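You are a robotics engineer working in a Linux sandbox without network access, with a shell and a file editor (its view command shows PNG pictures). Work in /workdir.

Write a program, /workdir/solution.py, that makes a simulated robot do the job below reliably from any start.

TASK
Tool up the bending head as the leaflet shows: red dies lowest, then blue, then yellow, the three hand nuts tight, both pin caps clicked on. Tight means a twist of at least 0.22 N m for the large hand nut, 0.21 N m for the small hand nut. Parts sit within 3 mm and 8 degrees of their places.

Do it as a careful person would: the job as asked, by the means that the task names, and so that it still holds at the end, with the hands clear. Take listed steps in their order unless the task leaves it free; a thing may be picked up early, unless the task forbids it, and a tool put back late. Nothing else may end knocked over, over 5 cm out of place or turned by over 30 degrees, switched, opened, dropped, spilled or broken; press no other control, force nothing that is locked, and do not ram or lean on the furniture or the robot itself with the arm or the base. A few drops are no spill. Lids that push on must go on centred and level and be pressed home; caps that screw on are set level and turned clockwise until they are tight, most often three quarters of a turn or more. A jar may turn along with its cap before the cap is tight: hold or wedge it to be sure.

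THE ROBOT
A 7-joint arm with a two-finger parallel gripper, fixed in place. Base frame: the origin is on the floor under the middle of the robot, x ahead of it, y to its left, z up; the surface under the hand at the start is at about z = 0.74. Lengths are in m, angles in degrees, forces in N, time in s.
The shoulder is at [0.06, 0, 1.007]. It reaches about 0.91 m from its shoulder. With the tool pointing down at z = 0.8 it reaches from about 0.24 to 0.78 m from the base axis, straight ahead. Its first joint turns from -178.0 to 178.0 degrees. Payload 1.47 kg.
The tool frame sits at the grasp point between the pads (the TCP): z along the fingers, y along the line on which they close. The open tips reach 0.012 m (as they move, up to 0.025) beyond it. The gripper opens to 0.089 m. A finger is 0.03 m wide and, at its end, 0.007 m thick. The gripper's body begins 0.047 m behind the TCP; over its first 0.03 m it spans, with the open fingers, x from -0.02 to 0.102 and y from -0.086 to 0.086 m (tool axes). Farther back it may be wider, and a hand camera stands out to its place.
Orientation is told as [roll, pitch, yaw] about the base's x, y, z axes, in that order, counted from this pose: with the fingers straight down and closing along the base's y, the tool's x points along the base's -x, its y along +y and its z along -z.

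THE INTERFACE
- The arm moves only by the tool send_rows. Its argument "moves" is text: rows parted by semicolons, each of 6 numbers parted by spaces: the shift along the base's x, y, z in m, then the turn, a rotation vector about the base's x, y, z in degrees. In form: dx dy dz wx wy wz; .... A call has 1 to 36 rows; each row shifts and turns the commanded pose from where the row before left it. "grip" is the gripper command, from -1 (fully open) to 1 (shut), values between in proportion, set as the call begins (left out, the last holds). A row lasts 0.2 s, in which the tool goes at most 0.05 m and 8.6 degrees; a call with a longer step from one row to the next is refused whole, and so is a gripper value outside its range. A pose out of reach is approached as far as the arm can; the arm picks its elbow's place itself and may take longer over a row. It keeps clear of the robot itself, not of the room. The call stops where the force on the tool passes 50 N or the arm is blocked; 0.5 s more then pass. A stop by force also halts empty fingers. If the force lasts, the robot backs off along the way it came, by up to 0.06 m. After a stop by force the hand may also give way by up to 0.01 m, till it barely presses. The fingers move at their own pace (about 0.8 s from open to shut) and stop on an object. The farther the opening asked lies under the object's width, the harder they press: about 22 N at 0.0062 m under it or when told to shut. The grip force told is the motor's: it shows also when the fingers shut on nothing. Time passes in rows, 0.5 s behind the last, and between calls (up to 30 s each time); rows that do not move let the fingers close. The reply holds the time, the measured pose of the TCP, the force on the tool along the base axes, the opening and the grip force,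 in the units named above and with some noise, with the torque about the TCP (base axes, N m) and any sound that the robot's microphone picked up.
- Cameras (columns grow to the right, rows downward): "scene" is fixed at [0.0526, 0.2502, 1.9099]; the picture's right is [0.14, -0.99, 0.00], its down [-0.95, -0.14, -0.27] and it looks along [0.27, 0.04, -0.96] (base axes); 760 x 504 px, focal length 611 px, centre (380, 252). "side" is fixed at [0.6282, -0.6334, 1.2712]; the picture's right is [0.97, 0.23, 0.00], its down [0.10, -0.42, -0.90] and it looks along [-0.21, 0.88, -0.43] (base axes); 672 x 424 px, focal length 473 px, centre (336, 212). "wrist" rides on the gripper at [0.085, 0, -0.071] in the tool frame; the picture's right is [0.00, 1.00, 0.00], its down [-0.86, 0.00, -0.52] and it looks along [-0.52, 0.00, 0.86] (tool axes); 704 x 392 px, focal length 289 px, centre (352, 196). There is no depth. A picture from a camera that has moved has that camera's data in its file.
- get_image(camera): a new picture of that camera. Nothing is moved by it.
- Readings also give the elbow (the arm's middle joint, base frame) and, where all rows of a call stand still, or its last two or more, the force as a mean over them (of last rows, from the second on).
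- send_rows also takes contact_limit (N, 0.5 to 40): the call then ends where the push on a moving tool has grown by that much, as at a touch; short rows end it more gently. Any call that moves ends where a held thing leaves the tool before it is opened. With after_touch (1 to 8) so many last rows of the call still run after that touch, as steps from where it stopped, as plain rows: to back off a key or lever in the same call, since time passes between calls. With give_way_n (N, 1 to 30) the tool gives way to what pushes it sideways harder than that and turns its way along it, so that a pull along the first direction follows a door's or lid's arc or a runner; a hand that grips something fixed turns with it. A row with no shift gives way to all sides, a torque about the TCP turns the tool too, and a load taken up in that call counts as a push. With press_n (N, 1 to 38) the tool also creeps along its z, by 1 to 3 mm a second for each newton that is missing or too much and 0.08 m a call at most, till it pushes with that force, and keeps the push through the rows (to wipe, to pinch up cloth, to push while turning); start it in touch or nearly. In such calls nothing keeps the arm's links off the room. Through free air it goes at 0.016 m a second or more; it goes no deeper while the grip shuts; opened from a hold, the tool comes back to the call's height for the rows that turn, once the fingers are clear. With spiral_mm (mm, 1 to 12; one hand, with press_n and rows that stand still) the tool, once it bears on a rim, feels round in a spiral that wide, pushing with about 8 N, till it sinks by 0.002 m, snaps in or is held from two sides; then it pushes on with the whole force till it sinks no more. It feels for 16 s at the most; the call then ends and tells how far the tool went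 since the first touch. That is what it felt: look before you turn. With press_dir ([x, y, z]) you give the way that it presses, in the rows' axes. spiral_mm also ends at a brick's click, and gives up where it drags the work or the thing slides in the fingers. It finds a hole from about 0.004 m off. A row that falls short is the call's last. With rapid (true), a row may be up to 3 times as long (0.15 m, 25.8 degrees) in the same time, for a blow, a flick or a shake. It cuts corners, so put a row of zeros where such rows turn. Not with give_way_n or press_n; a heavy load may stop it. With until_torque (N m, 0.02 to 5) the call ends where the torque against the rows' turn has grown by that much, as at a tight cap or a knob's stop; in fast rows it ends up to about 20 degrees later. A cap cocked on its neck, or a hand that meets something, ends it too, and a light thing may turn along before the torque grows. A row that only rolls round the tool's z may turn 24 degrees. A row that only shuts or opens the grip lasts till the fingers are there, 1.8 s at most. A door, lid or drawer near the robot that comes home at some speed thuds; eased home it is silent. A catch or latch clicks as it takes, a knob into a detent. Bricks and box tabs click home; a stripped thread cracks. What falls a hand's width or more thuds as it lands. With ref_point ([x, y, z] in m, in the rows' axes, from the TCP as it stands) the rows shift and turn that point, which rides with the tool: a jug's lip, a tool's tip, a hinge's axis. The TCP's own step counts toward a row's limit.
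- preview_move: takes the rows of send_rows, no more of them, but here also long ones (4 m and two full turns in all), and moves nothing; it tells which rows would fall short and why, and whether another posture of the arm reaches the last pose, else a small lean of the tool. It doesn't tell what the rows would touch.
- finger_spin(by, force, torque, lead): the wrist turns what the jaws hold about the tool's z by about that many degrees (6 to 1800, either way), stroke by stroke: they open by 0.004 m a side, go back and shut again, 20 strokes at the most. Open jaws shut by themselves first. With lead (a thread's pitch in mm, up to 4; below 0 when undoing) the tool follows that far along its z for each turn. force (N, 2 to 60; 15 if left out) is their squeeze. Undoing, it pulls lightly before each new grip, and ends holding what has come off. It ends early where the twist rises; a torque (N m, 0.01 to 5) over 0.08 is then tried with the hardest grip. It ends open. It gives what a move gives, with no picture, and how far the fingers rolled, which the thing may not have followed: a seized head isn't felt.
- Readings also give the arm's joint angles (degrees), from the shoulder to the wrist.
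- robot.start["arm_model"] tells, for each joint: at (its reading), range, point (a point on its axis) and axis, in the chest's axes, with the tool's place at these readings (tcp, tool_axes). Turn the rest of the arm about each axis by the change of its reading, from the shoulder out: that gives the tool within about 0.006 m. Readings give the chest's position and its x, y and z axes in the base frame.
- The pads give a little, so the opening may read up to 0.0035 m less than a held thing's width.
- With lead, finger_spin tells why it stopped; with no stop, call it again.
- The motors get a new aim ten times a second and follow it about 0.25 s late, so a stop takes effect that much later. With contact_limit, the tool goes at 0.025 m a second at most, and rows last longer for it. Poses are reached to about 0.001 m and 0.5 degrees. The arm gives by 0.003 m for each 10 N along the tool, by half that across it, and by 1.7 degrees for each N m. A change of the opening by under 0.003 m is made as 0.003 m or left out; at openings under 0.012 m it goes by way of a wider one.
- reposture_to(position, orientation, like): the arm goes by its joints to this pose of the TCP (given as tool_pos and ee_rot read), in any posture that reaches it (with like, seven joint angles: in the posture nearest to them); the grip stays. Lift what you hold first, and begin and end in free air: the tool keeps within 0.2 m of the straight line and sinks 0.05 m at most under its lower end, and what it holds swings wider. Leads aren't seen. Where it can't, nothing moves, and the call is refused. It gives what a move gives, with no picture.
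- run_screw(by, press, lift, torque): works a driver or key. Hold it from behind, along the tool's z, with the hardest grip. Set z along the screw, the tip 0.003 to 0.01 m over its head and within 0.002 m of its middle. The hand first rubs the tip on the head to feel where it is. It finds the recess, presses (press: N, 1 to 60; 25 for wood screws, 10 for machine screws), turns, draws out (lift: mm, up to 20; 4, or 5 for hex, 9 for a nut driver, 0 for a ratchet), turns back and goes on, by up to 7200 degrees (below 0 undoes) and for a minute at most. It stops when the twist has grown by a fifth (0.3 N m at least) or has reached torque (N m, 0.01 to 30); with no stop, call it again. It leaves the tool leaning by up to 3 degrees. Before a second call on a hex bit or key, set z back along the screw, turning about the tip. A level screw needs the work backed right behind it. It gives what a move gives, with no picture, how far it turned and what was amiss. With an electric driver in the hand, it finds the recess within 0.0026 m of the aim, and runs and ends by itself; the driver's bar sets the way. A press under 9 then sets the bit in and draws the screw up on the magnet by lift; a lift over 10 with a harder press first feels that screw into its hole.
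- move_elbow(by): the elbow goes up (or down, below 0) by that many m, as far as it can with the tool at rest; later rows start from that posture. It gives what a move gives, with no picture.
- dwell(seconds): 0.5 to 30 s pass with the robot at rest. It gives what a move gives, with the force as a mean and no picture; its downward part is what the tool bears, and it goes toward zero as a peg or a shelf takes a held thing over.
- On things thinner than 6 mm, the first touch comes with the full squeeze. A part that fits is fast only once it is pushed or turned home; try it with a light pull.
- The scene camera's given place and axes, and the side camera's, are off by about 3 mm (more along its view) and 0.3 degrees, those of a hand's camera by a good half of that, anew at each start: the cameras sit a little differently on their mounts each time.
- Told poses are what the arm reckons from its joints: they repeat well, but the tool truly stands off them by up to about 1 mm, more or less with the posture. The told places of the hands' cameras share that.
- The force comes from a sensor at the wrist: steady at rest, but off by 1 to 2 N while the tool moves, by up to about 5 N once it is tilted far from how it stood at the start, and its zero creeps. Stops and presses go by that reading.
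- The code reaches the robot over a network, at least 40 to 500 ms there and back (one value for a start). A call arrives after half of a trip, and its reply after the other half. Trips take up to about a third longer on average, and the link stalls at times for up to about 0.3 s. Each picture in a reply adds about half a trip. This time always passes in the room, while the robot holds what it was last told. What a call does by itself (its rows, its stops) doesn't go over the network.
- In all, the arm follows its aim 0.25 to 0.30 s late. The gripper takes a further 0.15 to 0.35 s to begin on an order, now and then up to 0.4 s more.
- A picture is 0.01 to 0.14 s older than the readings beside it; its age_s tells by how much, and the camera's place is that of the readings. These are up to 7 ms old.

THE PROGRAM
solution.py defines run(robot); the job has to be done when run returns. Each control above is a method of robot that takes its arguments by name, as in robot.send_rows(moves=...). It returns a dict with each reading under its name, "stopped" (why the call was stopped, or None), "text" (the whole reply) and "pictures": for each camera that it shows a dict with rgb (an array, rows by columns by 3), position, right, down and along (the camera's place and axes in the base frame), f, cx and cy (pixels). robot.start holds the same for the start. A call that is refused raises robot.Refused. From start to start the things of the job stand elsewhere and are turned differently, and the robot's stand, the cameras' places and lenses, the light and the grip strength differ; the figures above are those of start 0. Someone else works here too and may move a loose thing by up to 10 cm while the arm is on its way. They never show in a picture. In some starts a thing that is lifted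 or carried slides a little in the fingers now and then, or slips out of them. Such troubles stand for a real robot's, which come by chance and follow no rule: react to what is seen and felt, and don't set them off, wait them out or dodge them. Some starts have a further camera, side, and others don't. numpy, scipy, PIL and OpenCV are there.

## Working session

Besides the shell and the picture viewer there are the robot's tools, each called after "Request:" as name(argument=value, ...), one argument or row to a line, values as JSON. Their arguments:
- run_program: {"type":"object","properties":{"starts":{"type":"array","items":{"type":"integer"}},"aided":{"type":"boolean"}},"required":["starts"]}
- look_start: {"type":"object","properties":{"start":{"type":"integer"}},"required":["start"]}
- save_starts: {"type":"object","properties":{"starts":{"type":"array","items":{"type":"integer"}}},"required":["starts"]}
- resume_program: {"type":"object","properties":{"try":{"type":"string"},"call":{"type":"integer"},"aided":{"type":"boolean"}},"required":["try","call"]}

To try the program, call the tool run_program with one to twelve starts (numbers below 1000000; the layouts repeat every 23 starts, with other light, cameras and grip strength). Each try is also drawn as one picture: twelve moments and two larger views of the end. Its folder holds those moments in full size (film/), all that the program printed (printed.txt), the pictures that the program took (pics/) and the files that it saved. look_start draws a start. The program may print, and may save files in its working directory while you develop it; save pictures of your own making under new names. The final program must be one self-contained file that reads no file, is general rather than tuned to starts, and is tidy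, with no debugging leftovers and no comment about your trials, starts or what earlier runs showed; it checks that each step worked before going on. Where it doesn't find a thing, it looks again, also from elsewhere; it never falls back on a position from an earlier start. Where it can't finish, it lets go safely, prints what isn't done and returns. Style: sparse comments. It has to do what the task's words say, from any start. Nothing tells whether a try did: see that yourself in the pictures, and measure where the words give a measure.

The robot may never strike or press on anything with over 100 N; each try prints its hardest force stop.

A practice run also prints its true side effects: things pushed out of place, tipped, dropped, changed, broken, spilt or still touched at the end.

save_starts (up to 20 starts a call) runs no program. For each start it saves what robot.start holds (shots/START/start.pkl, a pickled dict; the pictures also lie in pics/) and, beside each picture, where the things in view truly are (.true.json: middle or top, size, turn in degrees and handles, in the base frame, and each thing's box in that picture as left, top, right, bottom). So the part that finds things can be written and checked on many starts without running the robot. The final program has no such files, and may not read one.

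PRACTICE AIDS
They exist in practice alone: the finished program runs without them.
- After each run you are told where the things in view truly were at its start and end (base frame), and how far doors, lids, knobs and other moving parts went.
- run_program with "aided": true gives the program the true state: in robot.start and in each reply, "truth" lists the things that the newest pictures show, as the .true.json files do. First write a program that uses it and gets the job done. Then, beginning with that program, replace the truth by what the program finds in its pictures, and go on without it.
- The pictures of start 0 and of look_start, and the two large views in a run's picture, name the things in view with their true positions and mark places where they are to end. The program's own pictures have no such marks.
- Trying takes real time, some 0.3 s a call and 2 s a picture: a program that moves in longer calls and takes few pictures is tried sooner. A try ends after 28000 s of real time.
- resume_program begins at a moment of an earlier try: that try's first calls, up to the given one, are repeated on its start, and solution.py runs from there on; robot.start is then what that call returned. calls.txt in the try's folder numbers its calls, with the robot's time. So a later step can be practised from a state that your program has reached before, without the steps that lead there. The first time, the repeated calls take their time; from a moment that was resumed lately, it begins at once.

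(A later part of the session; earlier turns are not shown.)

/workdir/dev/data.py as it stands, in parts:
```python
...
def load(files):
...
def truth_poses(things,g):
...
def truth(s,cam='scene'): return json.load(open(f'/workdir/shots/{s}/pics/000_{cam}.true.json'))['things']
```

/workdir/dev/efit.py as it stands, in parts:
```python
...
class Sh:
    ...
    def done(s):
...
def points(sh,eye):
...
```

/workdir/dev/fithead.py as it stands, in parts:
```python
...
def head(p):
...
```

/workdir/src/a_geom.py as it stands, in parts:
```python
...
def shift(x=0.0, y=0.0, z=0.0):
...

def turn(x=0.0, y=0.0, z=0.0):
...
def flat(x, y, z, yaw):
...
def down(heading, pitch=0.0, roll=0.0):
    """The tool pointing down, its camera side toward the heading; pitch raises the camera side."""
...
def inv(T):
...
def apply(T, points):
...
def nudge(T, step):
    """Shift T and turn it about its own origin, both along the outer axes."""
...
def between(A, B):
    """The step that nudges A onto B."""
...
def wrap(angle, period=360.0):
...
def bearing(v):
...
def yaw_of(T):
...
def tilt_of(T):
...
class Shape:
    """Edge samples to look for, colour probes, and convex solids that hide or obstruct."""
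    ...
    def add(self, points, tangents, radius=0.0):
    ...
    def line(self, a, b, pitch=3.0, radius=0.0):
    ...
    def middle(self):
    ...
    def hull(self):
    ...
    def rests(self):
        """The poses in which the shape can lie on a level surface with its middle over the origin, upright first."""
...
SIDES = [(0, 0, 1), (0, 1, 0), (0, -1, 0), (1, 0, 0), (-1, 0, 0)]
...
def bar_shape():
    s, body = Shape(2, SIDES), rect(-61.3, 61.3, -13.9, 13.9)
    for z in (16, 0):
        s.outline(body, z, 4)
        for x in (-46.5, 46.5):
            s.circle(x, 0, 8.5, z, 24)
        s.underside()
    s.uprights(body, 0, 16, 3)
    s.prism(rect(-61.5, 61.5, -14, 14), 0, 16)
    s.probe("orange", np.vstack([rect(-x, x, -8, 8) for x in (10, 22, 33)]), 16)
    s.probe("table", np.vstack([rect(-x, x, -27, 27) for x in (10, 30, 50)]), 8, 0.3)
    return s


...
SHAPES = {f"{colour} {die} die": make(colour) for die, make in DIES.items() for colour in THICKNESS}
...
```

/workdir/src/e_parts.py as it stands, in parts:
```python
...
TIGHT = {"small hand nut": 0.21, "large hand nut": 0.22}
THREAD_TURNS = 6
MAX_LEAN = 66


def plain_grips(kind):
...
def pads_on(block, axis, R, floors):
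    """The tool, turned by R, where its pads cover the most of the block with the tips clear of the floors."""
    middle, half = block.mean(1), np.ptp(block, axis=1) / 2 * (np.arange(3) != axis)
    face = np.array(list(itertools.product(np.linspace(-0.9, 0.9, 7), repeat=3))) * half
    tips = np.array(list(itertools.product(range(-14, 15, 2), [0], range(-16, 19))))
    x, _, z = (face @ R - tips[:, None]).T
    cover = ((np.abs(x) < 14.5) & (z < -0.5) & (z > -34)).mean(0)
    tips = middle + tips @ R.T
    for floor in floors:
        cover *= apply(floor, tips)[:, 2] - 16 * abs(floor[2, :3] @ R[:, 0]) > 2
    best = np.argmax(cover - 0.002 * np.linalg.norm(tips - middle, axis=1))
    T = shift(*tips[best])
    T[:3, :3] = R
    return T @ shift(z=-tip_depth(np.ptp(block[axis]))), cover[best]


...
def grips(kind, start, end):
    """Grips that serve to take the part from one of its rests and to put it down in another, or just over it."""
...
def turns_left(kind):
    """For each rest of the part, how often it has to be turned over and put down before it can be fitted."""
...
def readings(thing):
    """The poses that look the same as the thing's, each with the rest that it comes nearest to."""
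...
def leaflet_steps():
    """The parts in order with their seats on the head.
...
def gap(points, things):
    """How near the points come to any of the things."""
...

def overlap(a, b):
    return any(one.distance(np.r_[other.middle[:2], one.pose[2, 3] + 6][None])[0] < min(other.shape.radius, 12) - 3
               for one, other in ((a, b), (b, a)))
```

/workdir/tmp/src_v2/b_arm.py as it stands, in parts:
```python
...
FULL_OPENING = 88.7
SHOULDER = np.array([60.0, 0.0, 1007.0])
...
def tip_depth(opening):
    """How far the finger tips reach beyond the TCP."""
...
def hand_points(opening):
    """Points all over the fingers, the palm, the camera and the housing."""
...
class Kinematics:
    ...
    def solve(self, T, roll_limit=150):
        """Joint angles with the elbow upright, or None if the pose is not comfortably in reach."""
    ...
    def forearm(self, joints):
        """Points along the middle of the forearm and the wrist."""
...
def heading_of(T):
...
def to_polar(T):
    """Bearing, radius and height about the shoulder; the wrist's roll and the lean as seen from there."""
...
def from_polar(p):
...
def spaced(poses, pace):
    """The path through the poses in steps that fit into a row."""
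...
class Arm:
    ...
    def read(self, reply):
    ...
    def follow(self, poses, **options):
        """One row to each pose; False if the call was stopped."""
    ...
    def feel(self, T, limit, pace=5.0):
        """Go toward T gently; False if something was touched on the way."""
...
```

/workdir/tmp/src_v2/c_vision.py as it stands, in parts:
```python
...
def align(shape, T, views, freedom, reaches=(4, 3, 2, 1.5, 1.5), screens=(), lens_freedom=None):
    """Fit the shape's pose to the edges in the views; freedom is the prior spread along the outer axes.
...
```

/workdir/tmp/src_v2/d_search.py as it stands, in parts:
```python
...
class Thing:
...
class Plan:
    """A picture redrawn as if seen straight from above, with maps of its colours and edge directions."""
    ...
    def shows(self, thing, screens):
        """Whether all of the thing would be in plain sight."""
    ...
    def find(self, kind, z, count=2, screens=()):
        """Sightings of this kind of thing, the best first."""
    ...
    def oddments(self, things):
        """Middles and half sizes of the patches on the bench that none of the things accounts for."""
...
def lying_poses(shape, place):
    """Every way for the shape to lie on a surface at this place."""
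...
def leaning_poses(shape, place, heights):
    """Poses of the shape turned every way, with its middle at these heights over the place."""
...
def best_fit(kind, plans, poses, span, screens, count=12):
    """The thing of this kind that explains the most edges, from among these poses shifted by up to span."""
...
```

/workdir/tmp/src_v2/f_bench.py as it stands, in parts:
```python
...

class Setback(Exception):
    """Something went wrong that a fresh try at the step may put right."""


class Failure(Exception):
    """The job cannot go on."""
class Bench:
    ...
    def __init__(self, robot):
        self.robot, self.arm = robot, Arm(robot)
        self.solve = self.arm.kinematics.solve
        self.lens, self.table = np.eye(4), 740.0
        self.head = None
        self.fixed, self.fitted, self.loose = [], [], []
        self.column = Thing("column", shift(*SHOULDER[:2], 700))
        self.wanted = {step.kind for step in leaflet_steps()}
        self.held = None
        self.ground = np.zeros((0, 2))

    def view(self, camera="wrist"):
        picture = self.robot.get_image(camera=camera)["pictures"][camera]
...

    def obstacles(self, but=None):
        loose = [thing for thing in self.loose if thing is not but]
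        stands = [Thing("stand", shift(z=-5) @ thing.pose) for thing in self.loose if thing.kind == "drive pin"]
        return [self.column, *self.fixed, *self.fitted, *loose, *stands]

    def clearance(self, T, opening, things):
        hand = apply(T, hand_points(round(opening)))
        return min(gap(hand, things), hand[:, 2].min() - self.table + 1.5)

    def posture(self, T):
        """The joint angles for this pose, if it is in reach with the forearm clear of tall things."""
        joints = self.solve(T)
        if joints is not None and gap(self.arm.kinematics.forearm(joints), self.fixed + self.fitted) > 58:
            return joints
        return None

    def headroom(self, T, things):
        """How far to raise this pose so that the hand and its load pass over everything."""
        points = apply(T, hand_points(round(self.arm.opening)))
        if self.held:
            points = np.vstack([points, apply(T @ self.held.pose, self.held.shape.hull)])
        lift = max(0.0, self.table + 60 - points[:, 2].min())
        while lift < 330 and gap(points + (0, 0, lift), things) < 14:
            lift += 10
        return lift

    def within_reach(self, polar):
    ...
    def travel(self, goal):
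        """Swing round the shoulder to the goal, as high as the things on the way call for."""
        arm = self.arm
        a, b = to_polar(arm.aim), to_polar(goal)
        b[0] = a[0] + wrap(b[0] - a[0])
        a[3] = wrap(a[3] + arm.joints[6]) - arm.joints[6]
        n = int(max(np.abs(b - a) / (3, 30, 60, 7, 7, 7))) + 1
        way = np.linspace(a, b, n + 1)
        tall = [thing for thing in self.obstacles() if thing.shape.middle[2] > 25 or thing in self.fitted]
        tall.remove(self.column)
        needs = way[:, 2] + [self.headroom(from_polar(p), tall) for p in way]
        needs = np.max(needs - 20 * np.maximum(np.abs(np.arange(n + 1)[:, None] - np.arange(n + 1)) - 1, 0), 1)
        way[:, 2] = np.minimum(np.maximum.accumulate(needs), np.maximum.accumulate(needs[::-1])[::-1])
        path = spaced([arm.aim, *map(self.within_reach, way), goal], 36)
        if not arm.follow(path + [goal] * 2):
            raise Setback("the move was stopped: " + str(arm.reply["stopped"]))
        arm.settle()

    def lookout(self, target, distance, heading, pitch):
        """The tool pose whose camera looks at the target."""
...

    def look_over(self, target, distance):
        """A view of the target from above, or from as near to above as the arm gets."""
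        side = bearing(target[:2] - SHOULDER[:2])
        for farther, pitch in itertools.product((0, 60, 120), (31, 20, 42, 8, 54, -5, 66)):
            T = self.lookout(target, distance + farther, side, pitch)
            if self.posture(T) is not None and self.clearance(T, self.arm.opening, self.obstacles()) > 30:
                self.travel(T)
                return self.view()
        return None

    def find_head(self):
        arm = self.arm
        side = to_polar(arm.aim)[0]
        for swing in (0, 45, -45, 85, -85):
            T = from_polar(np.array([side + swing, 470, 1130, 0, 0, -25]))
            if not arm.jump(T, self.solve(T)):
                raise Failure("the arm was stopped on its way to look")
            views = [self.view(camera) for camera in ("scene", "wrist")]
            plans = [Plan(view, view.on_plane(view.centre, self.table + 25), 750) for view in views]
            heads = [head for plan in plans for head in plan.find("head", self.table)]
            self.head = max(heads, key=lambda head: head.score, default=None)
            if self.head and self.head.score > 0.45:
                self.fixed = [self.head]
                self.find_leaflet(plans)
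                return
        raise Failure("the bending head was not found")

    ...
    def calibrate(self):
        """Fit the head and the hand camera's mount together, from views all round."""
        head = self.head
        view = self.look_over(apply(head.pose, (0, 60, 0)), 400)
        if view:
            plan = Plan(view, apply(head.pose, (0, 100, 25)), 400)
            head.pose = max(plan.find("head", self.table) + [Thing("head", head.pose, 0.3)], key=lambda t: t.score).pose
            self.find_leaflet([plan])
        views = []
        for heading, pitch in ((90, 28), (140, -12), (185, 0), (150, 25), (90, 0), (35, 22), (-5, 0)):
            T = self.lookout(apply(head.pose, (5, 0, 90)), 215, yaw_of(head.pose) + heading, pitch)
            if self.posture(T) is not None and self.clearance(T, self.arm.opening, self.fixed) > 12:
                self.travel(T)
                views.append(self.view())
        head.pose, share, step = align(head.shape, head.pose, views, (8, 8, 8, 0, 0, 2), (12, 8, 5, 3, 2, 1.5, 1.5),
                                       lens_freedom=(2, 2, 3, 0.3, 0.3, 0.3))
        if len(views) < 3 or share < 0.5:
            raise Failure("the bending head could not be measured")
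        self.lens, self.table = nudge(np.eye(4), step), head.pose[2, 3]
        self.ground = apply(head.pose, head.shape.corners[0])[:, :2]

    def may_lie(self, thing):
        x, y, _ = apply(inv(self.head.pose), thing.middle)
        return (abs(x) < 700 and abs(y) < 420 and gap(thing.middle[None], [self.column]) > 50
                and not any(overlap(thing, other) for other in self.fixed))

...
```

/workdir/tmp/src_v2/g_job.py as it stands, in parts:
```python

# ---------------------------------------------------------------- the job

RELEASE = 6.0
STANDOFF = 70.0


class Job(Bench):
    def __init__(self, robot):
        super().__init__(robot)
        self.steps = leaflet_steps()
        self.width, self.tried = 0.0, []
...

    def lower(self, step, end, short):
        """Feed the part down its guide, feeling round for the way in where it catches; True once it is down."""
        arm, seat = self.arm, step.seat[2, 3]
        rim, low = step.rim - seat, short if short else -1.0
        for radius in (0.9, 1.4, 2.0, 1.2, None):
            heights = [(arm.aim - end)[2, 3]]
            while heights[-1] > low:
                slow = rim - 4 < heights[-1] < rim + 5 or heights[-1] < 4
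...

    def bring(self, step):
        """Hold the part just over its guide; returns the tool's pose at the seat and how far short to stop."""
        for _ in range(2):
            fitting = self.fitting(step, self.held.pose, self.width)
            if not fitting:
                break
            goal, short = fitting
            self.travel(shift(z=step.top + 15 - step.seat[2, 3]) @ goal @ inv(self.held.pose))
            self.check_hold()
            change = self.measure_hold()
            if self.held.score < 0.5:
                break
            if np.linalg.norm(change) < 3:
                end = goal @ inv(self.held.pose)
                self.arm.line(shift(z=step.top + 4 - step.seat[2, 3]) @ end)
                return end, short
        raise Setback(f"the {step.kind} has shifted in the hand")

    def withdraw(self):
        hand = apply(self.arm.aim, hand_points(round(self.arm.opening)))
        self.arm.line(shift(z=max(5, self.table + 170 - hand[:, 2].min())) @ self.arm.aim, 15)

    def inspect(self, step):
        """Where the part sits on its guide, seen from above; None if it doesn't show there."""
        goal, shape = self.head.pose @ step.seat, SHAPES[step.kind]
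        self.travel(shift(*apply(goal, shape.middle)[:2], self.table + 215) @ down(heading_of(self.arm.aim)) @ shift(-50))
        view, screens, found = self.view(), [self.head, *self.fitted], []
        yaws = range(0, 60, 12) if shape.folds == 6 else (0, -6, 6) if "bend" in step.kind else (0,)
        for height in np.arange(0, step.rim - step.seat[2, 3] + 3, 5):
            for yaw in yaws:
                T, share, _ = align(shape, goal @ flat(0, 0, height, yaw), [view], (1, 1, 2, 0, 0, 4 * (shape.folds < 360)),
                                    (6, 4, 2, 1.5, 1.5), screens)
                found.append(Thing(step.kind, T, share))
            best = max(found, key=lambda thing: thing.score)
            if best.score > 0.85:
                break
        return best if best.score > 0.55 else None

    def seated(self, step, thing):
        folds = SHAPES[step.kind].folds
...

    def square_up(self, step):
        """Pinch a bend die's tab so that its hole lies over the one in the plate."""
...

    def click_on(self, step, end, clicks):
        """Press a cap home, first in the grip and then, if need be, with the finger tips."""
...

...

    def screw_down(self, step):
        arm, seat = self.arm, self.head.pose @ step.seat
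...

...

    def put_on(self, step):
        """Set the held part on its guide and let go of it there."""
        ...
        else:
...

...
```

```bash
cd /workdir && python3 - <<'EOF'
s=open('src/e_parts.py').read()
s=s.replace("np.argmax(cover - 0.002 * np.linalg.norm(tips - middle, axis=1))","np.argmax(cover - np.abs((tips - middle) @ R) @ (0.012, 0, 0.002))")
a=s.index('def overlap')
s=s[:a]+'''def overlap(a, b):
    def inside(one, other):
        height = one.middle[2] if one.tipped else one.pose[2, 3] + 6
        return one.distance(np.r_[other.middle[:2], height][None])[0] < min(other.shape.radius, 12) - 3

    return inside(a, b) or inside(b, a)
'''
s=s.replace('''MAX_LEAN = 66
''','''MAX_LEAN = 66
ALIKE_UPSIDE_DOWN = "pin cap", *TIGHT
''')
open('src/e_parts.py','w').write(s)
s=open('src/a_geom.py').read()
s=s.replace("s, body = Shape(2, SIDES), rect","s, body = Shape(2, SIDES[1:]), rect")
open('src/a_geom.py','w').write(s)

s=open('src/f_bench.py').read()
s=s.replace('''        self.ground = np.zeros((0, 2))
''','''        self.ground = np.zeros((0, 2))
        self.last_place, self.strays = {}, set()
''')
a=s.index('    def obstacles'); b=s.index('    def clearance')
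s=s[:a]+'''    def obstacles(self, but=None):
        loose = [thing for thing in self.loose if thing is not but]
        stands = [stand_of(thing) for thing in self.loose if thing.kind == "drive pin" and not thing.tipped]
        return [self.column, *self.fixed, *self.fitted, *loose, *stands]

    def tall_things(self):
        return [thing for thing in self.obstacles()[1:] if thing.hull[:, 2].max() > self.table + 32]

'''+s[b:]
s=s.replace("gap(self.arm.kinematics.forearm(joints), self.fixed + self.fitted) > 58","gap(self.arm.kinematics.forearm(joints), self.tall_things()) > 58")
s=s.replace("lift = max(0.0, self.table + 60 - points[:, 2].min())","lift = max(0.0, self.table + (LIFT if self.held else 60) - points[:, 2].min())")
a=s.index('        way = np.linspace(a, b, n + 1)'); b=s.index('        if not arm.follow(path')
s=s[:a]+'''        way, tall = np.linspace(a, b, n + 1), self.tall_things()
        if self.held:
            way[1:-1, 2] = min(a[2], b[2])
        needs = way[:, 2] + [self.headroom(from_polar(p), tall) for p in way]
        apart = np.maximum(np.abs(np.arange(n + 1)[:, None] - np.arange(n + 1)) - 1, 0)
        needs = np.max(needs - (35 if self.held else 20) * apart, 1)
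        way[:, 2] = np.minimum(np.maximum.accumulate(needs), np.maximum.accumulate(needs[::-1])[::-1])
        path = spaced([arm.aim, *map(self.within_reach, way), goal], 26 if self.held else 36)
'''+s[b:]
a=s.index('    def look_over'); b=s.index('    def find_head')
s=s[:a]+'''    def look_from(self, T, room):
        """A view from this pose, if the hand has that much room there."""
        if self.posture(T) is None or self.clearance(T, self.arm.opening, self.obstacles()) < room:
            return None
        self.travel(T)
        return self.view()

    def look_over(self, target, distance):
        """A view of the target from above, or from as near to above as the arm gets."""
        side = bearing(target[:2] - SHOULDER[:2])
        views = (self.look_from(self.lookout(target, distance + farther, side, pitch), 30)
                 for farther, pitch in itertools.product((0, 60, 120), (31, 20, 42, 8, 54, -5, 66)))
        return next(filter(None, views), None)

'''+s[b:]
a=s.index('        views = []\n        for heading, pitch in ((90'); b=s.index('        head.pose, share, step = align')
s=s[:a]+'''        views = [self.look_from(self.lookout(apply(head.pose, (5, 0, 90)), 215, yaw_of(head.pose) + heading, pitch), 12)
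                 for heading, pitch in ((90, 28), (140, -12), (185, 0), (150, 25), (90, 0), (35, 22), (-5, 0))]
        views = list(filter(None, views))
'''+s[b:]
a=s.index('    def may_lie')
s=s[:a]+'''    def on_bench(self, place):
        x, y, _ = apply(inv(self.head.pose), place)
        return abs(x) < 700 and abs(y) < 420 and gap(place[None], [self.column]) > 50

    def plan(self, view, centre, reach):
        return Plan(view, np.r_[centre[:2], self.table + 25], reach)

    def take_in(self, plan):
        """Bring the list of loose things up to date from a view; returns those that it shows upright."""
        screens, seen = self.fixed + self.fitted, []
        for kind in sorted(self.wanted):
            floor, count = self.table + 5 * (kind == "drive pin"), 7 if SHAPES[kind].probes[0][0] == "dark" else 3
            seen += [thing for thing in plan.find(kind, floor, count, screens)
                     if thing.score > 0.5 and self.on_bench(thing.middle)]
        unseen = [thing for thing in self.loose if thing.tipped or not plan.shows(thing, screens + self.loose)]
        self.loose = []
        for thing in sorted(seen + unseen, key=lambda t: 0.2 * (t in unseen) - t.score - 0.004 * t.shape.radius - t.tipped):
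            others = [other for other in self.obstacles() if other.kind != "stand" or thing.kind != "drive pin"]
            if thing.tipped or not any(overlap(thing, other) for other in others if other not in self.fitted):
                self.loose.append(thing)
        return [thing for thing in self.loose if thing in seen]

    def sweep(self, first=None):
        """Plans of the whole bench, beginning over this place."""
        targets = [apply(self.head.pose, (*place, 0)) for place in STATIONS]
        if first is not None:
            targets = [np.r_[first[:2], self.table], *sorted(targets, key=lambda target: np.linalg.norm(target - first))]
        for target in targets:
            view = self.look_over(target, 340)
            if view:
                yield self.plan(view, target, 340)
        if first is not None:
            yield self.plan(self.view("scene"), self.head.middle, 700)

    def screens_near(self, place):
        return [thing for thing in self.obstacles()[1:]
                if thing.kind != "stand" and gap(place[None], [thing]) < 100 and (thing.score > 0.75 or thing not in self.loose)]

    def suspects(self, kind, plan, seen):
        """Places in the plan where a thing of this kind may be lying any way up, the likeliest first."""
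        unsure = [thing for thing in seen if thing.kind == kind or thing.score < 0.75]
        self.loose = [thing for thing in self.loose if thing.kind != kind or thing not in seen]
        found = []
        for place, size in plan.oddments([thing for thing in self.obstacles()[1:] if thing not in unsure]):
            if size < 2.5 * SHAPES[kind].radius + 50 and self.on_bench(place):
                poses = lying_poses(SHAPES[kind], np.r_[place[:2], self.table])
                found.append(best_fit(kind, [plan], poses, min(36, 12 + size / 2), self.screens_near(place), 4))
        near = self.last_place[kind]
        return [thing.middle for thing in sorted(found, key=lambda t: np.linalg.norm(t.middle - near) / 1000 - t.score)
                if thing.score > 0.42][:3]

    def examine(self, kind, place):
        """Look at a place from three sides; returns the thing of this kind that lies there any way up, if one does."""
        side, shape = bearing(place[:2] - SHOULDER[:2]), SHAPES[kind]
        outlooks = (0, 0), (110, 0), (-110, 0), (60, 8), (-60, 8), (0, 54), (0, 31), (35, 42), (-35, 42), (0, 66)
        views = (self.look_from(self.lookout(place, distance, side + heading, pitch), 25)
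                 for distance, (heading, pitch) in itertools.product((190, 250), outlooks))
        plans = [self.plan(view, place, 140) for view in itertools.islice(filter(None, views), 3)]
        if not plans:
            return None
        floor, screens = np.r_[place[:2], self.table], self.screens_near(place)
        thing = best_fit(kind, plans, lying_poses(shape, floor), 18, screens)
        if thing.score < 0.65:
            leaning = best_fit(kind, plans, leaning_poses(shape, floor, shape.middle[2] + np.array([4, 12, 20])), 15, screens)
            thing = max(thing, leaning, key=lambda fit: fit.score)
        if thing.score < 0.55:
            return None
        thing.tipped = tilt_of(thing.pose) > 6 or thing.pose[2, 3] > self.table + 4
        if not thing.tipped:
            thing.pose = flat(*thing.pose[:2, 3], self.table, yaw_of(thing.pose))
        self.loose = [other for other in self.loose if other.score > 0.75 or not overlap(thing, other)] + [thing]
        return thing

    def locate(self, kind):
        """A loose thing of this kind. One that has been dropped is looked for in every position."""
        self.loose = [thing for thing in self.loose if not (thing.kind == kind and thing.tipped)]
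        trusted = kind not in self.strays or kind not in ALIKE_UPSIDE_DOWN
        found = [thing for thing in self.loose if thing.kind == kind and trusted]
        plans = self.sweep(self.last_place.setdefault(kind, self.head.middle))
        while not found:
            plan = next(plans, None)
            if not plan:
                self.strays.add(kind)
                raise Setback(f"the {kind} was not found")
            seen = self.take_in(plan)
            found = [thing for thing in seen if thing.kind == kind and trusted]
            if not found and kind in self.strays:
                things = (self.examine(kind, place) for place in self.suspects(kind, plan, seen))
                found = list(itertools.islice(filter(None, things), 1))
        return max(found, key=lambda thing: thing.score)
'''
s=s.replace('''class Setback(Exception):''','''LIFT = 44.0
STATIONS = (-380, 100), (-380, -130), (0, -190), (380, -130), (380, 100), (0, 130)


def stand_of(pin):
    return Thing("stand", shift(z=-5) @ pin.pose)


class Setback(Exception):''')
open('src/f_bench.py','w').write(s)
EOF
cat > src/g_handling.py <<'EOF'


# ---------------------------------------------------------------- taking and putting down

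RELEASE = 6.0
STANDOFF = 70.0
Choice = collections.namedtuple("Choice", "grip part tool opening stops")


class Handler(Bench):
    """Takes loose parts, moving them or turning them over until they can be held for fitting."""

    def __init__(self, robot):
        super().__init__(robot)
        self.width, self.tried = 0.0, []

    def fitting(self, step, hold, width):
        """For a part held so: its goal and how far above that the hand must let go, or None if it can't be done."""
        folds, options = min(SHAPES[step.kind].folds, 12), []
        for k in range(folds):
            goal = self.head.pose @ step.seat @ turn(z=360 * k / folds)
            end = goal @ inv(hold)
            options.append((abs(wrap(to_polar(end)[3])), goal, end))
        for _, goal, end in sorted(options, key=lambda option: option[0]):
            if self.posture(end) is None or self.posture(shift(z=step.top + 15 - step.seat[2, 3]) @ end) is None:
                continue
            for short in range(0, 46 if step.seat[2, 3] < 100 else 1, 2):
                if self.clearance(shift(z=short) @ end, width + RELEASE, [self.head, *self.fitted]) > 1:
                    return goal, short
        return None

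    @staticmethod
    def grip_options(thing, most_stops):
        """Cost, grip, the part's pose once gripped, and the stops on the bench that remain before it can be fitted."""
        options, turns = [], turns_left(thing.kind)
        for (pose, start), end in itertools.product(readings(thing), range(len(turns))):
            for grip, back in itertools.product(grips(thing.kind, start, end), (0, 5) if thing.tipped else (0,)):
                stops = 0 if grip.plain or thing.kind == "drive pin" and end == 0 else 1 + turns[end]
                if stops <= most_stops:
                    pivot = shift(*apply(pose @ grip.pose, (0, 0, 15)))
                    options.append((150 * stops + grip.cost + 5 * back, grip._replace(pose=grip.pose @ shift(z=-back)),
                                    pivot @ turn(z=grip.skew) @ inv(pivot) @ pose, stops))
        return sorted(options, key=lambda option: option[0])

    def choose_grip(self, thing, step, most_stops=5):
        """The best grip that has room."""
        things, least, best = self.obstacles(but=thing), np.inf, None
        for cost, grip, part, stops in self.grip_options(thing, most_stops):
            if cost >= least:
                break
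            T = part @ grip.pose
            joints = self.posture(T)
            if joints is None or self.posture(shift(z=LIFT) @ T) is None:
                continue
            cost += 0.03 * abs(joints[6]) + 0.02 * np.linalg.norm(between(self.arm.aim, T)[3:])
            cost += sum(40 for tried in self.tried if np.linalg.norm(between(tried, T)) < 12)
            if cost >= least or grip.skew and gap(apply(part, thing.shape.hull), things) < 4:
                continue
            spares, around = ((25, 40, 54), things + [thing]) if grip.skew else ((12, 7), things)
            room, spare = max((min(3, *(self.clearance(T @ shift(z=-back), grip.width + spare, around)
                                        for back in (0, 20, 45))), spare) for spare in spares)
            if room < 1.5:
                continue
            cost += 4 * (3 - room) + max(0, 12 - spare)
            if stops == 0 and step:
                fitting = self.fitting(step, inv(grip.pose), grip.width)
                if not fitting and (thing.kind == "drive pin" or most_stops == 0):
                    continue
                cost, stops = (cost + 0.3 * fitting[1], 0) if fitting else (cost + 150, 1)
            if cost < least:
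                least, best = cost, Choice(grip, part, T, grip.width + spare, stops)
        return best

    def stand_off(self, choice):
        T = choice.tool @ shift(z=-STANDOFF)
        self.arm.grip(choice.opening)
        self.travel(T if self.solve(T) is not None else self.within_reach(to_polar(T)))

    def close_in(self, thing, step):
        """Bring the hand before the thing, with a fresh look at it; returns the thing as seen there and a grip."""
        seen_from = None
        for _ in range(4):
            self.last_place[thing.kind] = thing.middle
            choice = self.choose_grip(thing, step)
            if seen_from is not None and (not choice or np.linalg.norm(between(seen_from, choice.tool)) < 25):
                return thing, choice
            if choice:
                self.stand_off(choice)
            if thing.tipped:
                return thing, choice
            view = self.view() if choice else self.look_over(thing.middle, 200)
            seen_from = choice.tool if choice else np.eye(4)
            self.loose.remove(thing)
            seen = self.take_in(self.plan(view, thing.middle, 200)) if view else []
            seen = [other for other in seen if other.kind == thing.kind]
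            if not seen:
                raise Setback(f"the {thing.kind} is not where it was")
            thing = min(seen, key=lambda other: np.linalg.norm(other.middle - thing.middle) - 200 * other.score)
        raise Setback(f"the {thing.kind} keeps changing its place")

    def grasp(self, thing, choice):
        arm, before = self.arm, self.arm.aim
        if abs(arm.opening - choice.opening) > 3:
            arm.grip(choice.opening)
        arrived = arm.line(choice.tool @ shift(z=-38)) and arm.feel(choice.tool, 6)
        if arrived:
            arm.grip(0)
        if not arrived or abs(arm.opening - choice.grip.width) > (2.5 if choice.grip.plain else 7):
            self.tried.append(choice.tool)
            self.strays.add(thing.kind)
            arm.grip(choice.opening)
            arm.follow(spaced([arm.aim, choice.tool @ shift(z=-38), before], 20))
            raise Setback(f"the {thing.kind} was not gripped")
        hold = inv(arm.pose) @ choice.part
        hold[1, 3] = inv(choice.grip.pose)[1, 3]
        self.held, self.width = Thing(thing.kind, hold, tipped=not choice.grip.plain), arm.opening

    def pick(self, thing, step):
        """Lift a loose thing; returns the grip taken, or None if none has room."""
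        thing, choice = self.close_in(thing, step)
        if choice:
            self.grasp(thing, choice)
            self.loose.remove(thing)
            self.ground = np.vstack([self.ground, thing.middle[:2]])
            if thing.kind == "drive pin" and not thing.tipped:
                self.fixed.append(stand_of(thing))
            self.arm.line(shift(z=LIFT) @ self.arm.aim, 8)
            self.check_hold()
        return choice

    def hold_is_lost(self):
        return self.arm.lost or self.arm.opening < self.width - 8

    def check_hold(self):
        if self.hold_is_lost():
            raise Setback(f"the {self.held.kind} slipped out of the hand")

    def measure_hold(self):
        """See how the part lies in the fingers, where it may have swung or slid; returns the change, None if unclear."""
        held, tool = self.held, self.arm.pose
        view, expected, found = self.view(), tool @ held.pose, []
        spin = 2 * (held.shape.folds < 360)
        pads = tool @ shift(z=tip_depth(self.width) - 10)
        for swing, slide in itertools.product(sorted(range(-88, 89, 8), key=abs), (0, 5, 10)):
            T = pads @ shift(z=slide) @ turn(y=swing) @ inv(pads) @ expected
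            shape = held.shape.whole if held.tipped or abs(swing) > 24 else held.shape
            found.append((*align(shape, T, [view], (2, 2, 2, 3, 3, spin), (10, 6, 3, 2, 1.5, 1.5))[:2], shape))
            T, held.score, shape = max(found, key=lambda fit: fit[1])
            if held.score > 0.64 or held.score > 0.5 and abs(swing) > 24:
                break
        if held.score < 0.5:
            return None
        if np.linalg.norm(between(expected, T)[3:5]) < 1.3:
            level = nudge(T, np.r_[0, 0, 0, between(T, expected)[3:5], 0])
            T = align(shape, level, [view], (1, 1, 1, 0, 0, spin), (2, 1.5, 1.5))[0]
        held.pose = inv(tool) @ T
        return between(expected, T)

    def free_places(self, near):
        """Places among those where things have lain, so surely on the bench, the nearest and roomiest first."""
        known = np.vstack([self.ground, *(thing.middle[:2] for thing in self.loose)])
        outline = cv2.convexHull(known.astype(np.float32))
        places, things = [], self.obstacles()
        for x, y in itertools.product(range(-480, 481, 24), range(-288, 241, 24)):
            place = apply(self.head.pose, (x, y, 0))
            radius = np.linalg.norm(place[:2] - SHOULDER[:2])
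            if 330 < radius < 670 and cv2.pointPolygonTest(outline, tuple(place[:2]), True) > 25:
                room = min(gap(place[None] + (0, 0, 5), things), 100 if self.held.kind in self.strays else 65)
                places.append((np.linalg.norm(place - near) - 12 * room, place))
        return [place for _, place in sorted(places, key=lambda item: item[0])]

    def placings(self):
        """Ways to put the held part down, the nearest to upright first: rest, the part lying there, and the tool."""
        held, turns, things = self.held, turns_left(self.held.kind), self.obstacles()
        places = self.free_places(self.arm.aim[:3, 3])[:50]
        for rest in sorted(range(held.kind == "drive pin", len(turns)), key=turns.__getitem__):
            tool = held.shape.rests[rest] @ inv(held.pose)
            drop = max(0, 1.5 - apply(tool, hand_points(round(self.width)))[:, 2].min())
            if 180 - tilt_of(tool) > MAX_LEAN + 6 or abs(tool[2, 1]) > 0.3 or drop > 12:
                continue
            for place, swing in itertools.product(places, (0, 30, -30, 60, -60, 90, -90, 135, -135)):
                spot = flat(*place, heading_of(self.arm.aim) - heading_of(tool) + swing)
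                thing, T = Thing(held.kind, spot @ held.shape.rests[rest], tipped=rest > 0), spot @ shift(z=drop) @ tool
                if (gap(thing.hull, things) > 16 and self.solve(T, 125) is not None
                        and all(self.posture(shift(z=up) @ T) is not None for up in (0, LIFT))
                        and all(gap(apply(T @ shift(z=-back), hand_points(round(self.width + 12))), things) > 10
                                for back in (0, 40))):
                    yield turns[rest], thing, T

    def set_down(self, step):
        """Put the held part down at a free place, if possible so that the next grip is a better one."""
        arm = self.arm
        self.measure_hold()
        useful = (placing for placing in self.placings() if not step or self.choose_grip(placing[1], step, placing[0]))
        placing = next(itertools.chain(useful, self.placings()), None)
        if not placing:
            raise Failure(f"there is no room to put down the {self.held.kind}")
        _, thing, T = placing
        self.travel(shift(z=LIFT) @ T)
        self.check_hold()
        arm.feel(shift(z=8) @ T, 4)
        arm.feel(shift(z=-1) @ T, 4, 2.5)
        self.let_go(10)
        arm.line(arm.aim @ shift(z=-45), 15)
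        self.loose.append(thing)
        self.last_place[thing.kind] = thing.middle

    def let_go(self, spare=RELEASE):
        self.arm.grip(self.width + spare)
        self.held = None

    def take(self, step):
        """Take the step's part, first moving it or a neighbour if it can't be taken properly where it lies."""
        for _ in range(8):
            thing = self.locate(step.kind)
            choice = self.pick(thing, step)
            if choice and choice.stops == 0:
                return
            if choice:
                self.set_down(step)
                continue
            others = [other for other in self.loose if other.kind not in (step.kind, "drive pin")]
            other = min(others, key=lambda t: np.linalg.norm(t.middle - thing.middle) - t.shape.radius, default=None)
            if not (other and np.linalg.norm(other.middle - thing.middle) < 130 and self.pick(other, None)):
                break
            self.set_down(None)
        raise Setback(f"the {step.kind} cannot be gripped")
EOF
python3 - <<'EOF'
s=open('/workdir/src/g_job.py').read()
def part(a,b): return s[s.index(a):s.index(b)]
new='''

# ---------------------------------------------------------------- the job

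class Job(Handler):
    def __init__(self, robot):
        super().__init__(robot)
        self.steps = leaflet_steps()

'''+part('    def lower(','    def bring(')+'''    def bring(self, step):
        """Hold the part just over its guide; returns the tool's pose at the seat and how far short to stop."""
        for _ in range(2):
            fitting = self.fitting(step, self.held.pose, self.width)
            if not fitting:
                break
            goal, short = fitting
            self.travel(shift(z=step.top + 15 - step.seat[2, 3]) @ goal @ inv(self.held.pose))
            self.check_hold()
            change = self.measure_hold()
            if change is None:
                break
            if np.linalg.norm(change) < 3:
                end = goal @ inv(self.held.pose)
                self.arm.line(shift(z=step.top + 4 - step.seat[2, 3]) @ end)
                return end, short
        raise Setback(f"the {step.kind} has shifted in the hand")

    def regrip(self, step, thing):
        """Take hold of a part where it hangs on its guide; returns the same as bring."""
        choice = self.choose_grip(thing, step, 0)
        if not choice:
            raise Failure(f"the {step.kind} is stuck above its seat")
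        self.stand_off(choice)
        self.grasp(thing, choice)
        seat = self.head.pose @ step.seat
        end = shift(z=(seat - thing.pose)[2, 3]) @ self.arm.aim
        return end, self.fitting(step, inv(choice.grip.pose), self.width)[1]

'''+part('    def withdraw(','    def inspect(')+'''    def inspect(self, step):
        """Where the part sits on its guide, seen from above; None if it doesn't show there."""
        goal, shape = self.head.pose @ step.seat, SHAPES[step.kind]
        self.travel(shift(*apply(goal, shape.middle)[:2], self.table + 215) @ down(heading_of(self.arm.aim)) @ shift(-50))
        view, screens, found = self.view(), [self.head, *self.fitted], []
        yaws = range(0, 60, 12) if shape.folds == 6 else (0, -6, 6) if "bend" in step.kind else (0,)
        for height in np.arange(0, step.rim - step.seat[2, 3] + 3, 5):
            for yaw in yaws:
                T, share, _ = align(shape, goal @ flat(0, 0, height, yaw), [view], (1, 1, 2, 0, 0, 4 * (shape.folds < 360)),
                                    (6, 4, 2, 1.5, 1.5), screens)
                found.append(Thing(step.kind, T, share))
            best = max(found, key=lambda thing: thing.score)
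            if best.score > 0.85:
                break
        return best if best.score > 0.55 else None

'''+part('    def seated(','    def click_on(')+'''    def is_fast(self):
        """Whether the held part resists a light pull."""
        return not self.arm.feel(shift(z=4) @ self.arm.aim, 4, 1)

    def click_on(self, step, end):
        """Press a cap home, first in the grip and then, if need be, with the finger tips."""
        arm, clicks = self.arm, self.arm.clicks
        arm.feel(shift(z=-6) @ end, 28, 1.5)
        fast = arm.clicks > clicks or arm.line(arm.pose) and self.is_fast()
        self.let_go()
        self.withdraw()
        if not fast:
            top = self.head.pose @ step.seat @ shift(z=18 + tip_depth(0)) @ down(heading_of(inv(self.head.pose) @ arm.aim))
            arm.grip(0)
            self.travel(shift(z=20) @ top)
            arm.feel(shift(z=-12) @ top, 34, 2)
            self.withdraw()
            if arm.clicks == clicks:
                raise Setback(f"the {step.kind} did not click")

    def start_thread(self, step, end):
        """Give the nut a third of a turn; True if the thread has taken it."""
        arm, hold = self.arm, self.held.pose
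        nut = shift(z=(arm.pose - end)[2, 3] - 0.3) @ end @ hold
        arm.follow([nut @ flat(0, 0, -a / 240, -a) @ inv(hold) for a in np.arange(7.5, 121, 7.5)], until_torque=0.2)
        return self.is_fast()

'''+part('    def screw_down(','    def put_on(')+'''    def put_on(self, step, end, short):
        """Feed the held part onto its guide, make it fast and let go of it."""
        for retry in range(4):
            if retry:
                end, short = self.bring(step)
            if self.lower(step, end, short) and (step.kind not in TIGHT or self.start_thread(step, end)):
                break
            if not self.arm.feel(shift(z=step.top + 15 - step.seat[2, 3]) @ end, 20):
                self.let_go()
                self.withdraw()
                raise Setback(f"the {step.kind} is jammed")
        else:
            self.strays.add(step.kind)
            raise Setback(f"the {step.kind} does not go on")
        if step.kind in TIGHT:
            self.screw_down(step)
        elif step.kind == "pin cap":
            self.click_on(step, end)
        else:
            self.let_go()
            self.withdraw()

    def fit(self, step, thing):
        """Fit the step's part, which is the given thing if that is on its guide already."""
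        if not thing:
            self.take(step)
            self.put_on(step, *self.bring(step))
        elif step.catch or (thing.pose - self.head.pose @ step.seat)[2, 3] > 2.5:
            self.put_on(step, *self.regrip(step, thing))
        thing = self.inspect(step)
        for _ in range(3):
            if not thing or "bend" not in step.kind or abs(between(self.head.pose, thing.pose)[5]) < 0.8:
                break
            self.square_up(step)
            thing = self.inspect(step)
        if not thing or not self.seated(step, thing):
            self.strays.add(step.kind)
            raise Setback(f"the {step.kind} is not on its seat")
        self.fitted.append(thing)

    def recover(self, step):
        """Get the hand empty and clear of things."""
        arm, held = self.arm, self.held
        if held and self.hold_is_lost():
            self.strays.add(held.kind)
            self.last_place[held.kind] = arm.pose[:3, 3]
            self.let_go()
            arm.line(shift(z=max(5, self.table + 120 - arm.aim[2, 3])) @ arm.aim)
        elif held:
            self.set_down(step if step and held.kind == step.kind else None)

    def prepare(self):
        self.arm.grip(FULL_OPENING)
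        self.find_head()
        self.calibrate()
        for plan in self.sweep():
            self.take_in(plan)

    def do(self, step):
        self.tried = []
        for retry in range(8):
            try:
                self.recover(step)
                self.fit(step, retry and self.inspect(step))
                self.wanted = {later.kind for later in self.steps[len(self.fitted):]}
                return
            except Setback as setback:
                print(f"Trying again: {setback}.")
        raise Failure(f"the {step.kind} could not be fitted")
'''
open('/workdir/src/h_job.py','w').write(new)
EOF
rm src/g_job.py
cat > dev/plan.py <<'EOF'
import sys,os; sys.path.insert(0,'/workdir/dev')
from data import *
g=load(sorted(f for f in os.listdir('/workdir/src') if f.endswith('.py'))); globals().update(g)
D=pickle.load(open('/workdir/tmp/det.pkl','rb'))
for s in map(int,sys.argv[1:]):
    st=start(s); j=Job(type('R',(),dict(start=st))); d=[Thing(*x) for x in D[s] if x[0]!='stand']
    if not d or d[0].kind!='head': print(s,'no head'); continue
    j.head=d[0]; j.fixed=d[:2]; TP=truth_poses(truth(s),g)
    j.loose=[Thing(k,T) for k,T in TP.items()]
    for t in sorted(d,key=lambda t:-t.score):
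        if t.kind in('pin cap','large hand nut') and t.score>.8 and j.on_bench(t.middle) and not any(overlap(t,o) or np.linalg.norm(t.middle-o.middle)<25 for o in j.obstacles()): j.loose.append(t)
    j.ground=np.array([t.middle[:2] for t in j.loose]); line=''; t0=time.time()
    for step in j.steps:
        c=[t for t in j.loose if t.kind==step.kind]; nm=''.join(w[0] for w in step.kind.split())
        if c:
            t=c[0]; ch=j.choose_grip(t,step)
            if not ch:
                line+=' %s:NONE(r%.0f yaw%.0f at %s)'%(nm,np.hypot(*(t.middle-SHOULDER)[:2]),wrap(yaw_of(t.pose)-bearing(t.middle-SHOULDER)),apply(inv(j.head.pose),t.middle)[:2].round())
            elif ch.stops or ch.grip.cost or ch.opening-ch.grip.width<10:
                p=to_polar(ch.tool); line+=' %s:%s r%.0f c%.0f lean%.0f sp%.0f'%(nm,'F' if ch.stops else 'D',p[1],ch.grip.cost,np.hypot(*p[4:]),ch.opening-ch.grip.width)+(' sk%d'%ch.grip.skew if ch.grip.skew else '')
            if s==0 and ch and not ch.stops: line+=' %s short %d'%(nm,j.fitting(step,inv(ch.grip.pose),ch.grip.width)[1])
            j.loose.remove(t)
            if ch and ch.stops:
                j.held=Thing(t.kind,inv(ch.grip.pose)); j.width=ch.grip.width; j.arm.aim=shift(z=44)@ch.tool
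                pl=next((p for p in j.placings() if j.choose_grip(p[1],step,p[0])),None); j.held=None
                line+='->%.0f'%np.linalg.norm(pl[1].middle-t.middle) if pl else '->NOPLACE'
            if t.kind=='drive pin': j.fixed.append(Thing('stand',t.pose))
        j.fitted.append(Thing(step.kind,j.head.pose@step.seat))
    print(s,line,'%.1fs'%(time.time()-t0),flush=True)
EOF
python3 -c "
import pickle; print(sorted(pickle.load(open('/workdir/tmp/det.pkl','rb'))))"
(python3 dev/plan.py $(seq 0 11) > tmp/p1.txt 2>&1 & python3 dev/plan.py $(seq 12 22) > tmp/p2.txt 2>&1; wait); cat tmp/p1.txt tmp/p2.txt
```

```text
[0, 1, 2, 3, 4, 5, 6, 7, 8, 9, 10, 11, 12, 13, 14, 15, 16, 17, 18, 19, 20, 21, 22]
0  rbd:D r647 c0 lean0 sp7 rbd short 30 bbd short 4 ybd short 0 dp short 0 rcd short 16 bcd short 0 ycd short 0 rwd short 22 bwd:NONE(r510 yaw20 at [140. -20.]) ywd short 0 rpd short 14 bpd short 0 ypd short 0 pc short 0 pc short 0 shn short 0 tb short 0 lhn short 0 lhn:F r358 c16 lean10 sp12->18 11.9s
1  ybd:F r733 c24 lean10 sp12->106 ycd:F r811 c54 lean40 sp12->172 bwd:F r377 c39 lean20 sp12->16 1.9s
2  ybd:F r743 c24 lean10 sp12->187 bcd:F r656 c21 lean0 sp12->30 rpd:F r814 c45 lean30 sp12->188 bpd:F r756 c85 lean20 sp54 sk30->293 pc:NONE(r738 yaw-52 at [-100.  118.]) tb:F r723 c42 lean10 sp12->69 4.5s
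3 no head
4  ycd:F r418 c16 lean0 sp12->41 rwd:F r735 c52 lean10 sp54 sk-15->262 bpd:F r754 c39 lean10 sp12->131 ypd:F r740 c32 lean10 sp12->82 tb:F r831 c106 lean60 sp54 sk-15->246 lhn:D r424 c0 lean0 sp7 2.6s
5 no head
6  rbd:F r757 c35 lean30 sp12->217 1.4s
7  ypd:F r819 c69 lean40 sp12->191 1.1s
8  rbd:NONE(r634 yaw112 at [  6. 131.]) ybd:NONE(r748 yaw107 at [-275.  194.]) rwd:F r575 c66 lean0 sp40 sk-30->46 bpd:F r774 c55 lean40 sp12->113 2.5s
9  dp:D r778 c22 lean20 sp12 rcd:F r751 c28 lean10 sp12->120 shn:F r718 c16 lean10 sp12->174 tb:F r730 c57 lean10 sp54 sk-15->67 lhn:F r419 c11 lean40 sp12->49 7.6s
10 no head
11  rcd:F r832 c49 lean40 sp12->204 ycd:F r789 c38 lean20 sp12->132 shn:F r213 c16 lean10 sp12->155 1.6s
12  bcd:F r731 c25 lean10 sp12->62 bwd:F r742 c31 lean10 sp12->68 bpd:F r761 c85 lean20 sp54 sk-30->104 11.0s
13  bcd:F r764 c34 lean20 sp12->126 rwd:F r842 c52 lean40 sp12->265 bpd:F r776 c40 lean20 sp12->138 tb:F r799 c110 lean30 sp54 sk30->160 1.4s
14  rcd:F r726 c24 lean10 sp12->65 1.3s
15  dp:D r747 c16 lean10 sp12 lhn:F r372 c28 lean30 sp12->38 4.3s
16  ybd:NONE(r693 yaw123 at [-48. 126.]) ycd:F r772 c38 lean20 sp12->112 rwd:F r763 c68 lean30 sp54 sk15->195 bwd:NONE(r820 yaw-83 at [168. 206.]) pc:F r724 c27 lean10 sp12->67 lhn:F r448 c16 lean10 sp12->33 3.5s
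17  ybd:F r631 c24 lean10 sp12->189 rwd:F r746 c30 lean10 sp12->155 ypd:F r804 c103 lean40 sp54 sk-30->156 1.7s
18  rbd:F r417 c22 lean10 sp12->213 bcd:F r764 c40 lean20 sp12->108 ycd:F r713 c21 lean0 sp12->104 ypd:F r750 c39 lean10 sp12->118 1.6s
19  rcd:F r752 c28 lean10 sp12->191 bwd:F r728 c31 lean10 sp12->126 tb:F r755 c42 lean10 sp12->125 lhn:F r749 c16 lean10 sp12->135 1.6s
20  rbd:NONE(r587 yaw-14 at [-164.    3.]) dp:D r767 c22 lean20 sp12 bcd:F r775 c40 lean20 sp12->123 ycd:F r727 c26 lean10 sp12->75 lhn:D r393 c0 lean0 sp7 1.8s
21  bwd:NONE(r593 yaw-2 at [140.  33.]) ywd:F r386 c32 lean10 sp12->15 bpd:F r775 c78 lean40 sp54 sk-15->168 2.3s
22  rcd:F r572 c21 lean0 sp12->76 tb:F r734 c35 lean10 sp12->84 1.3s
```

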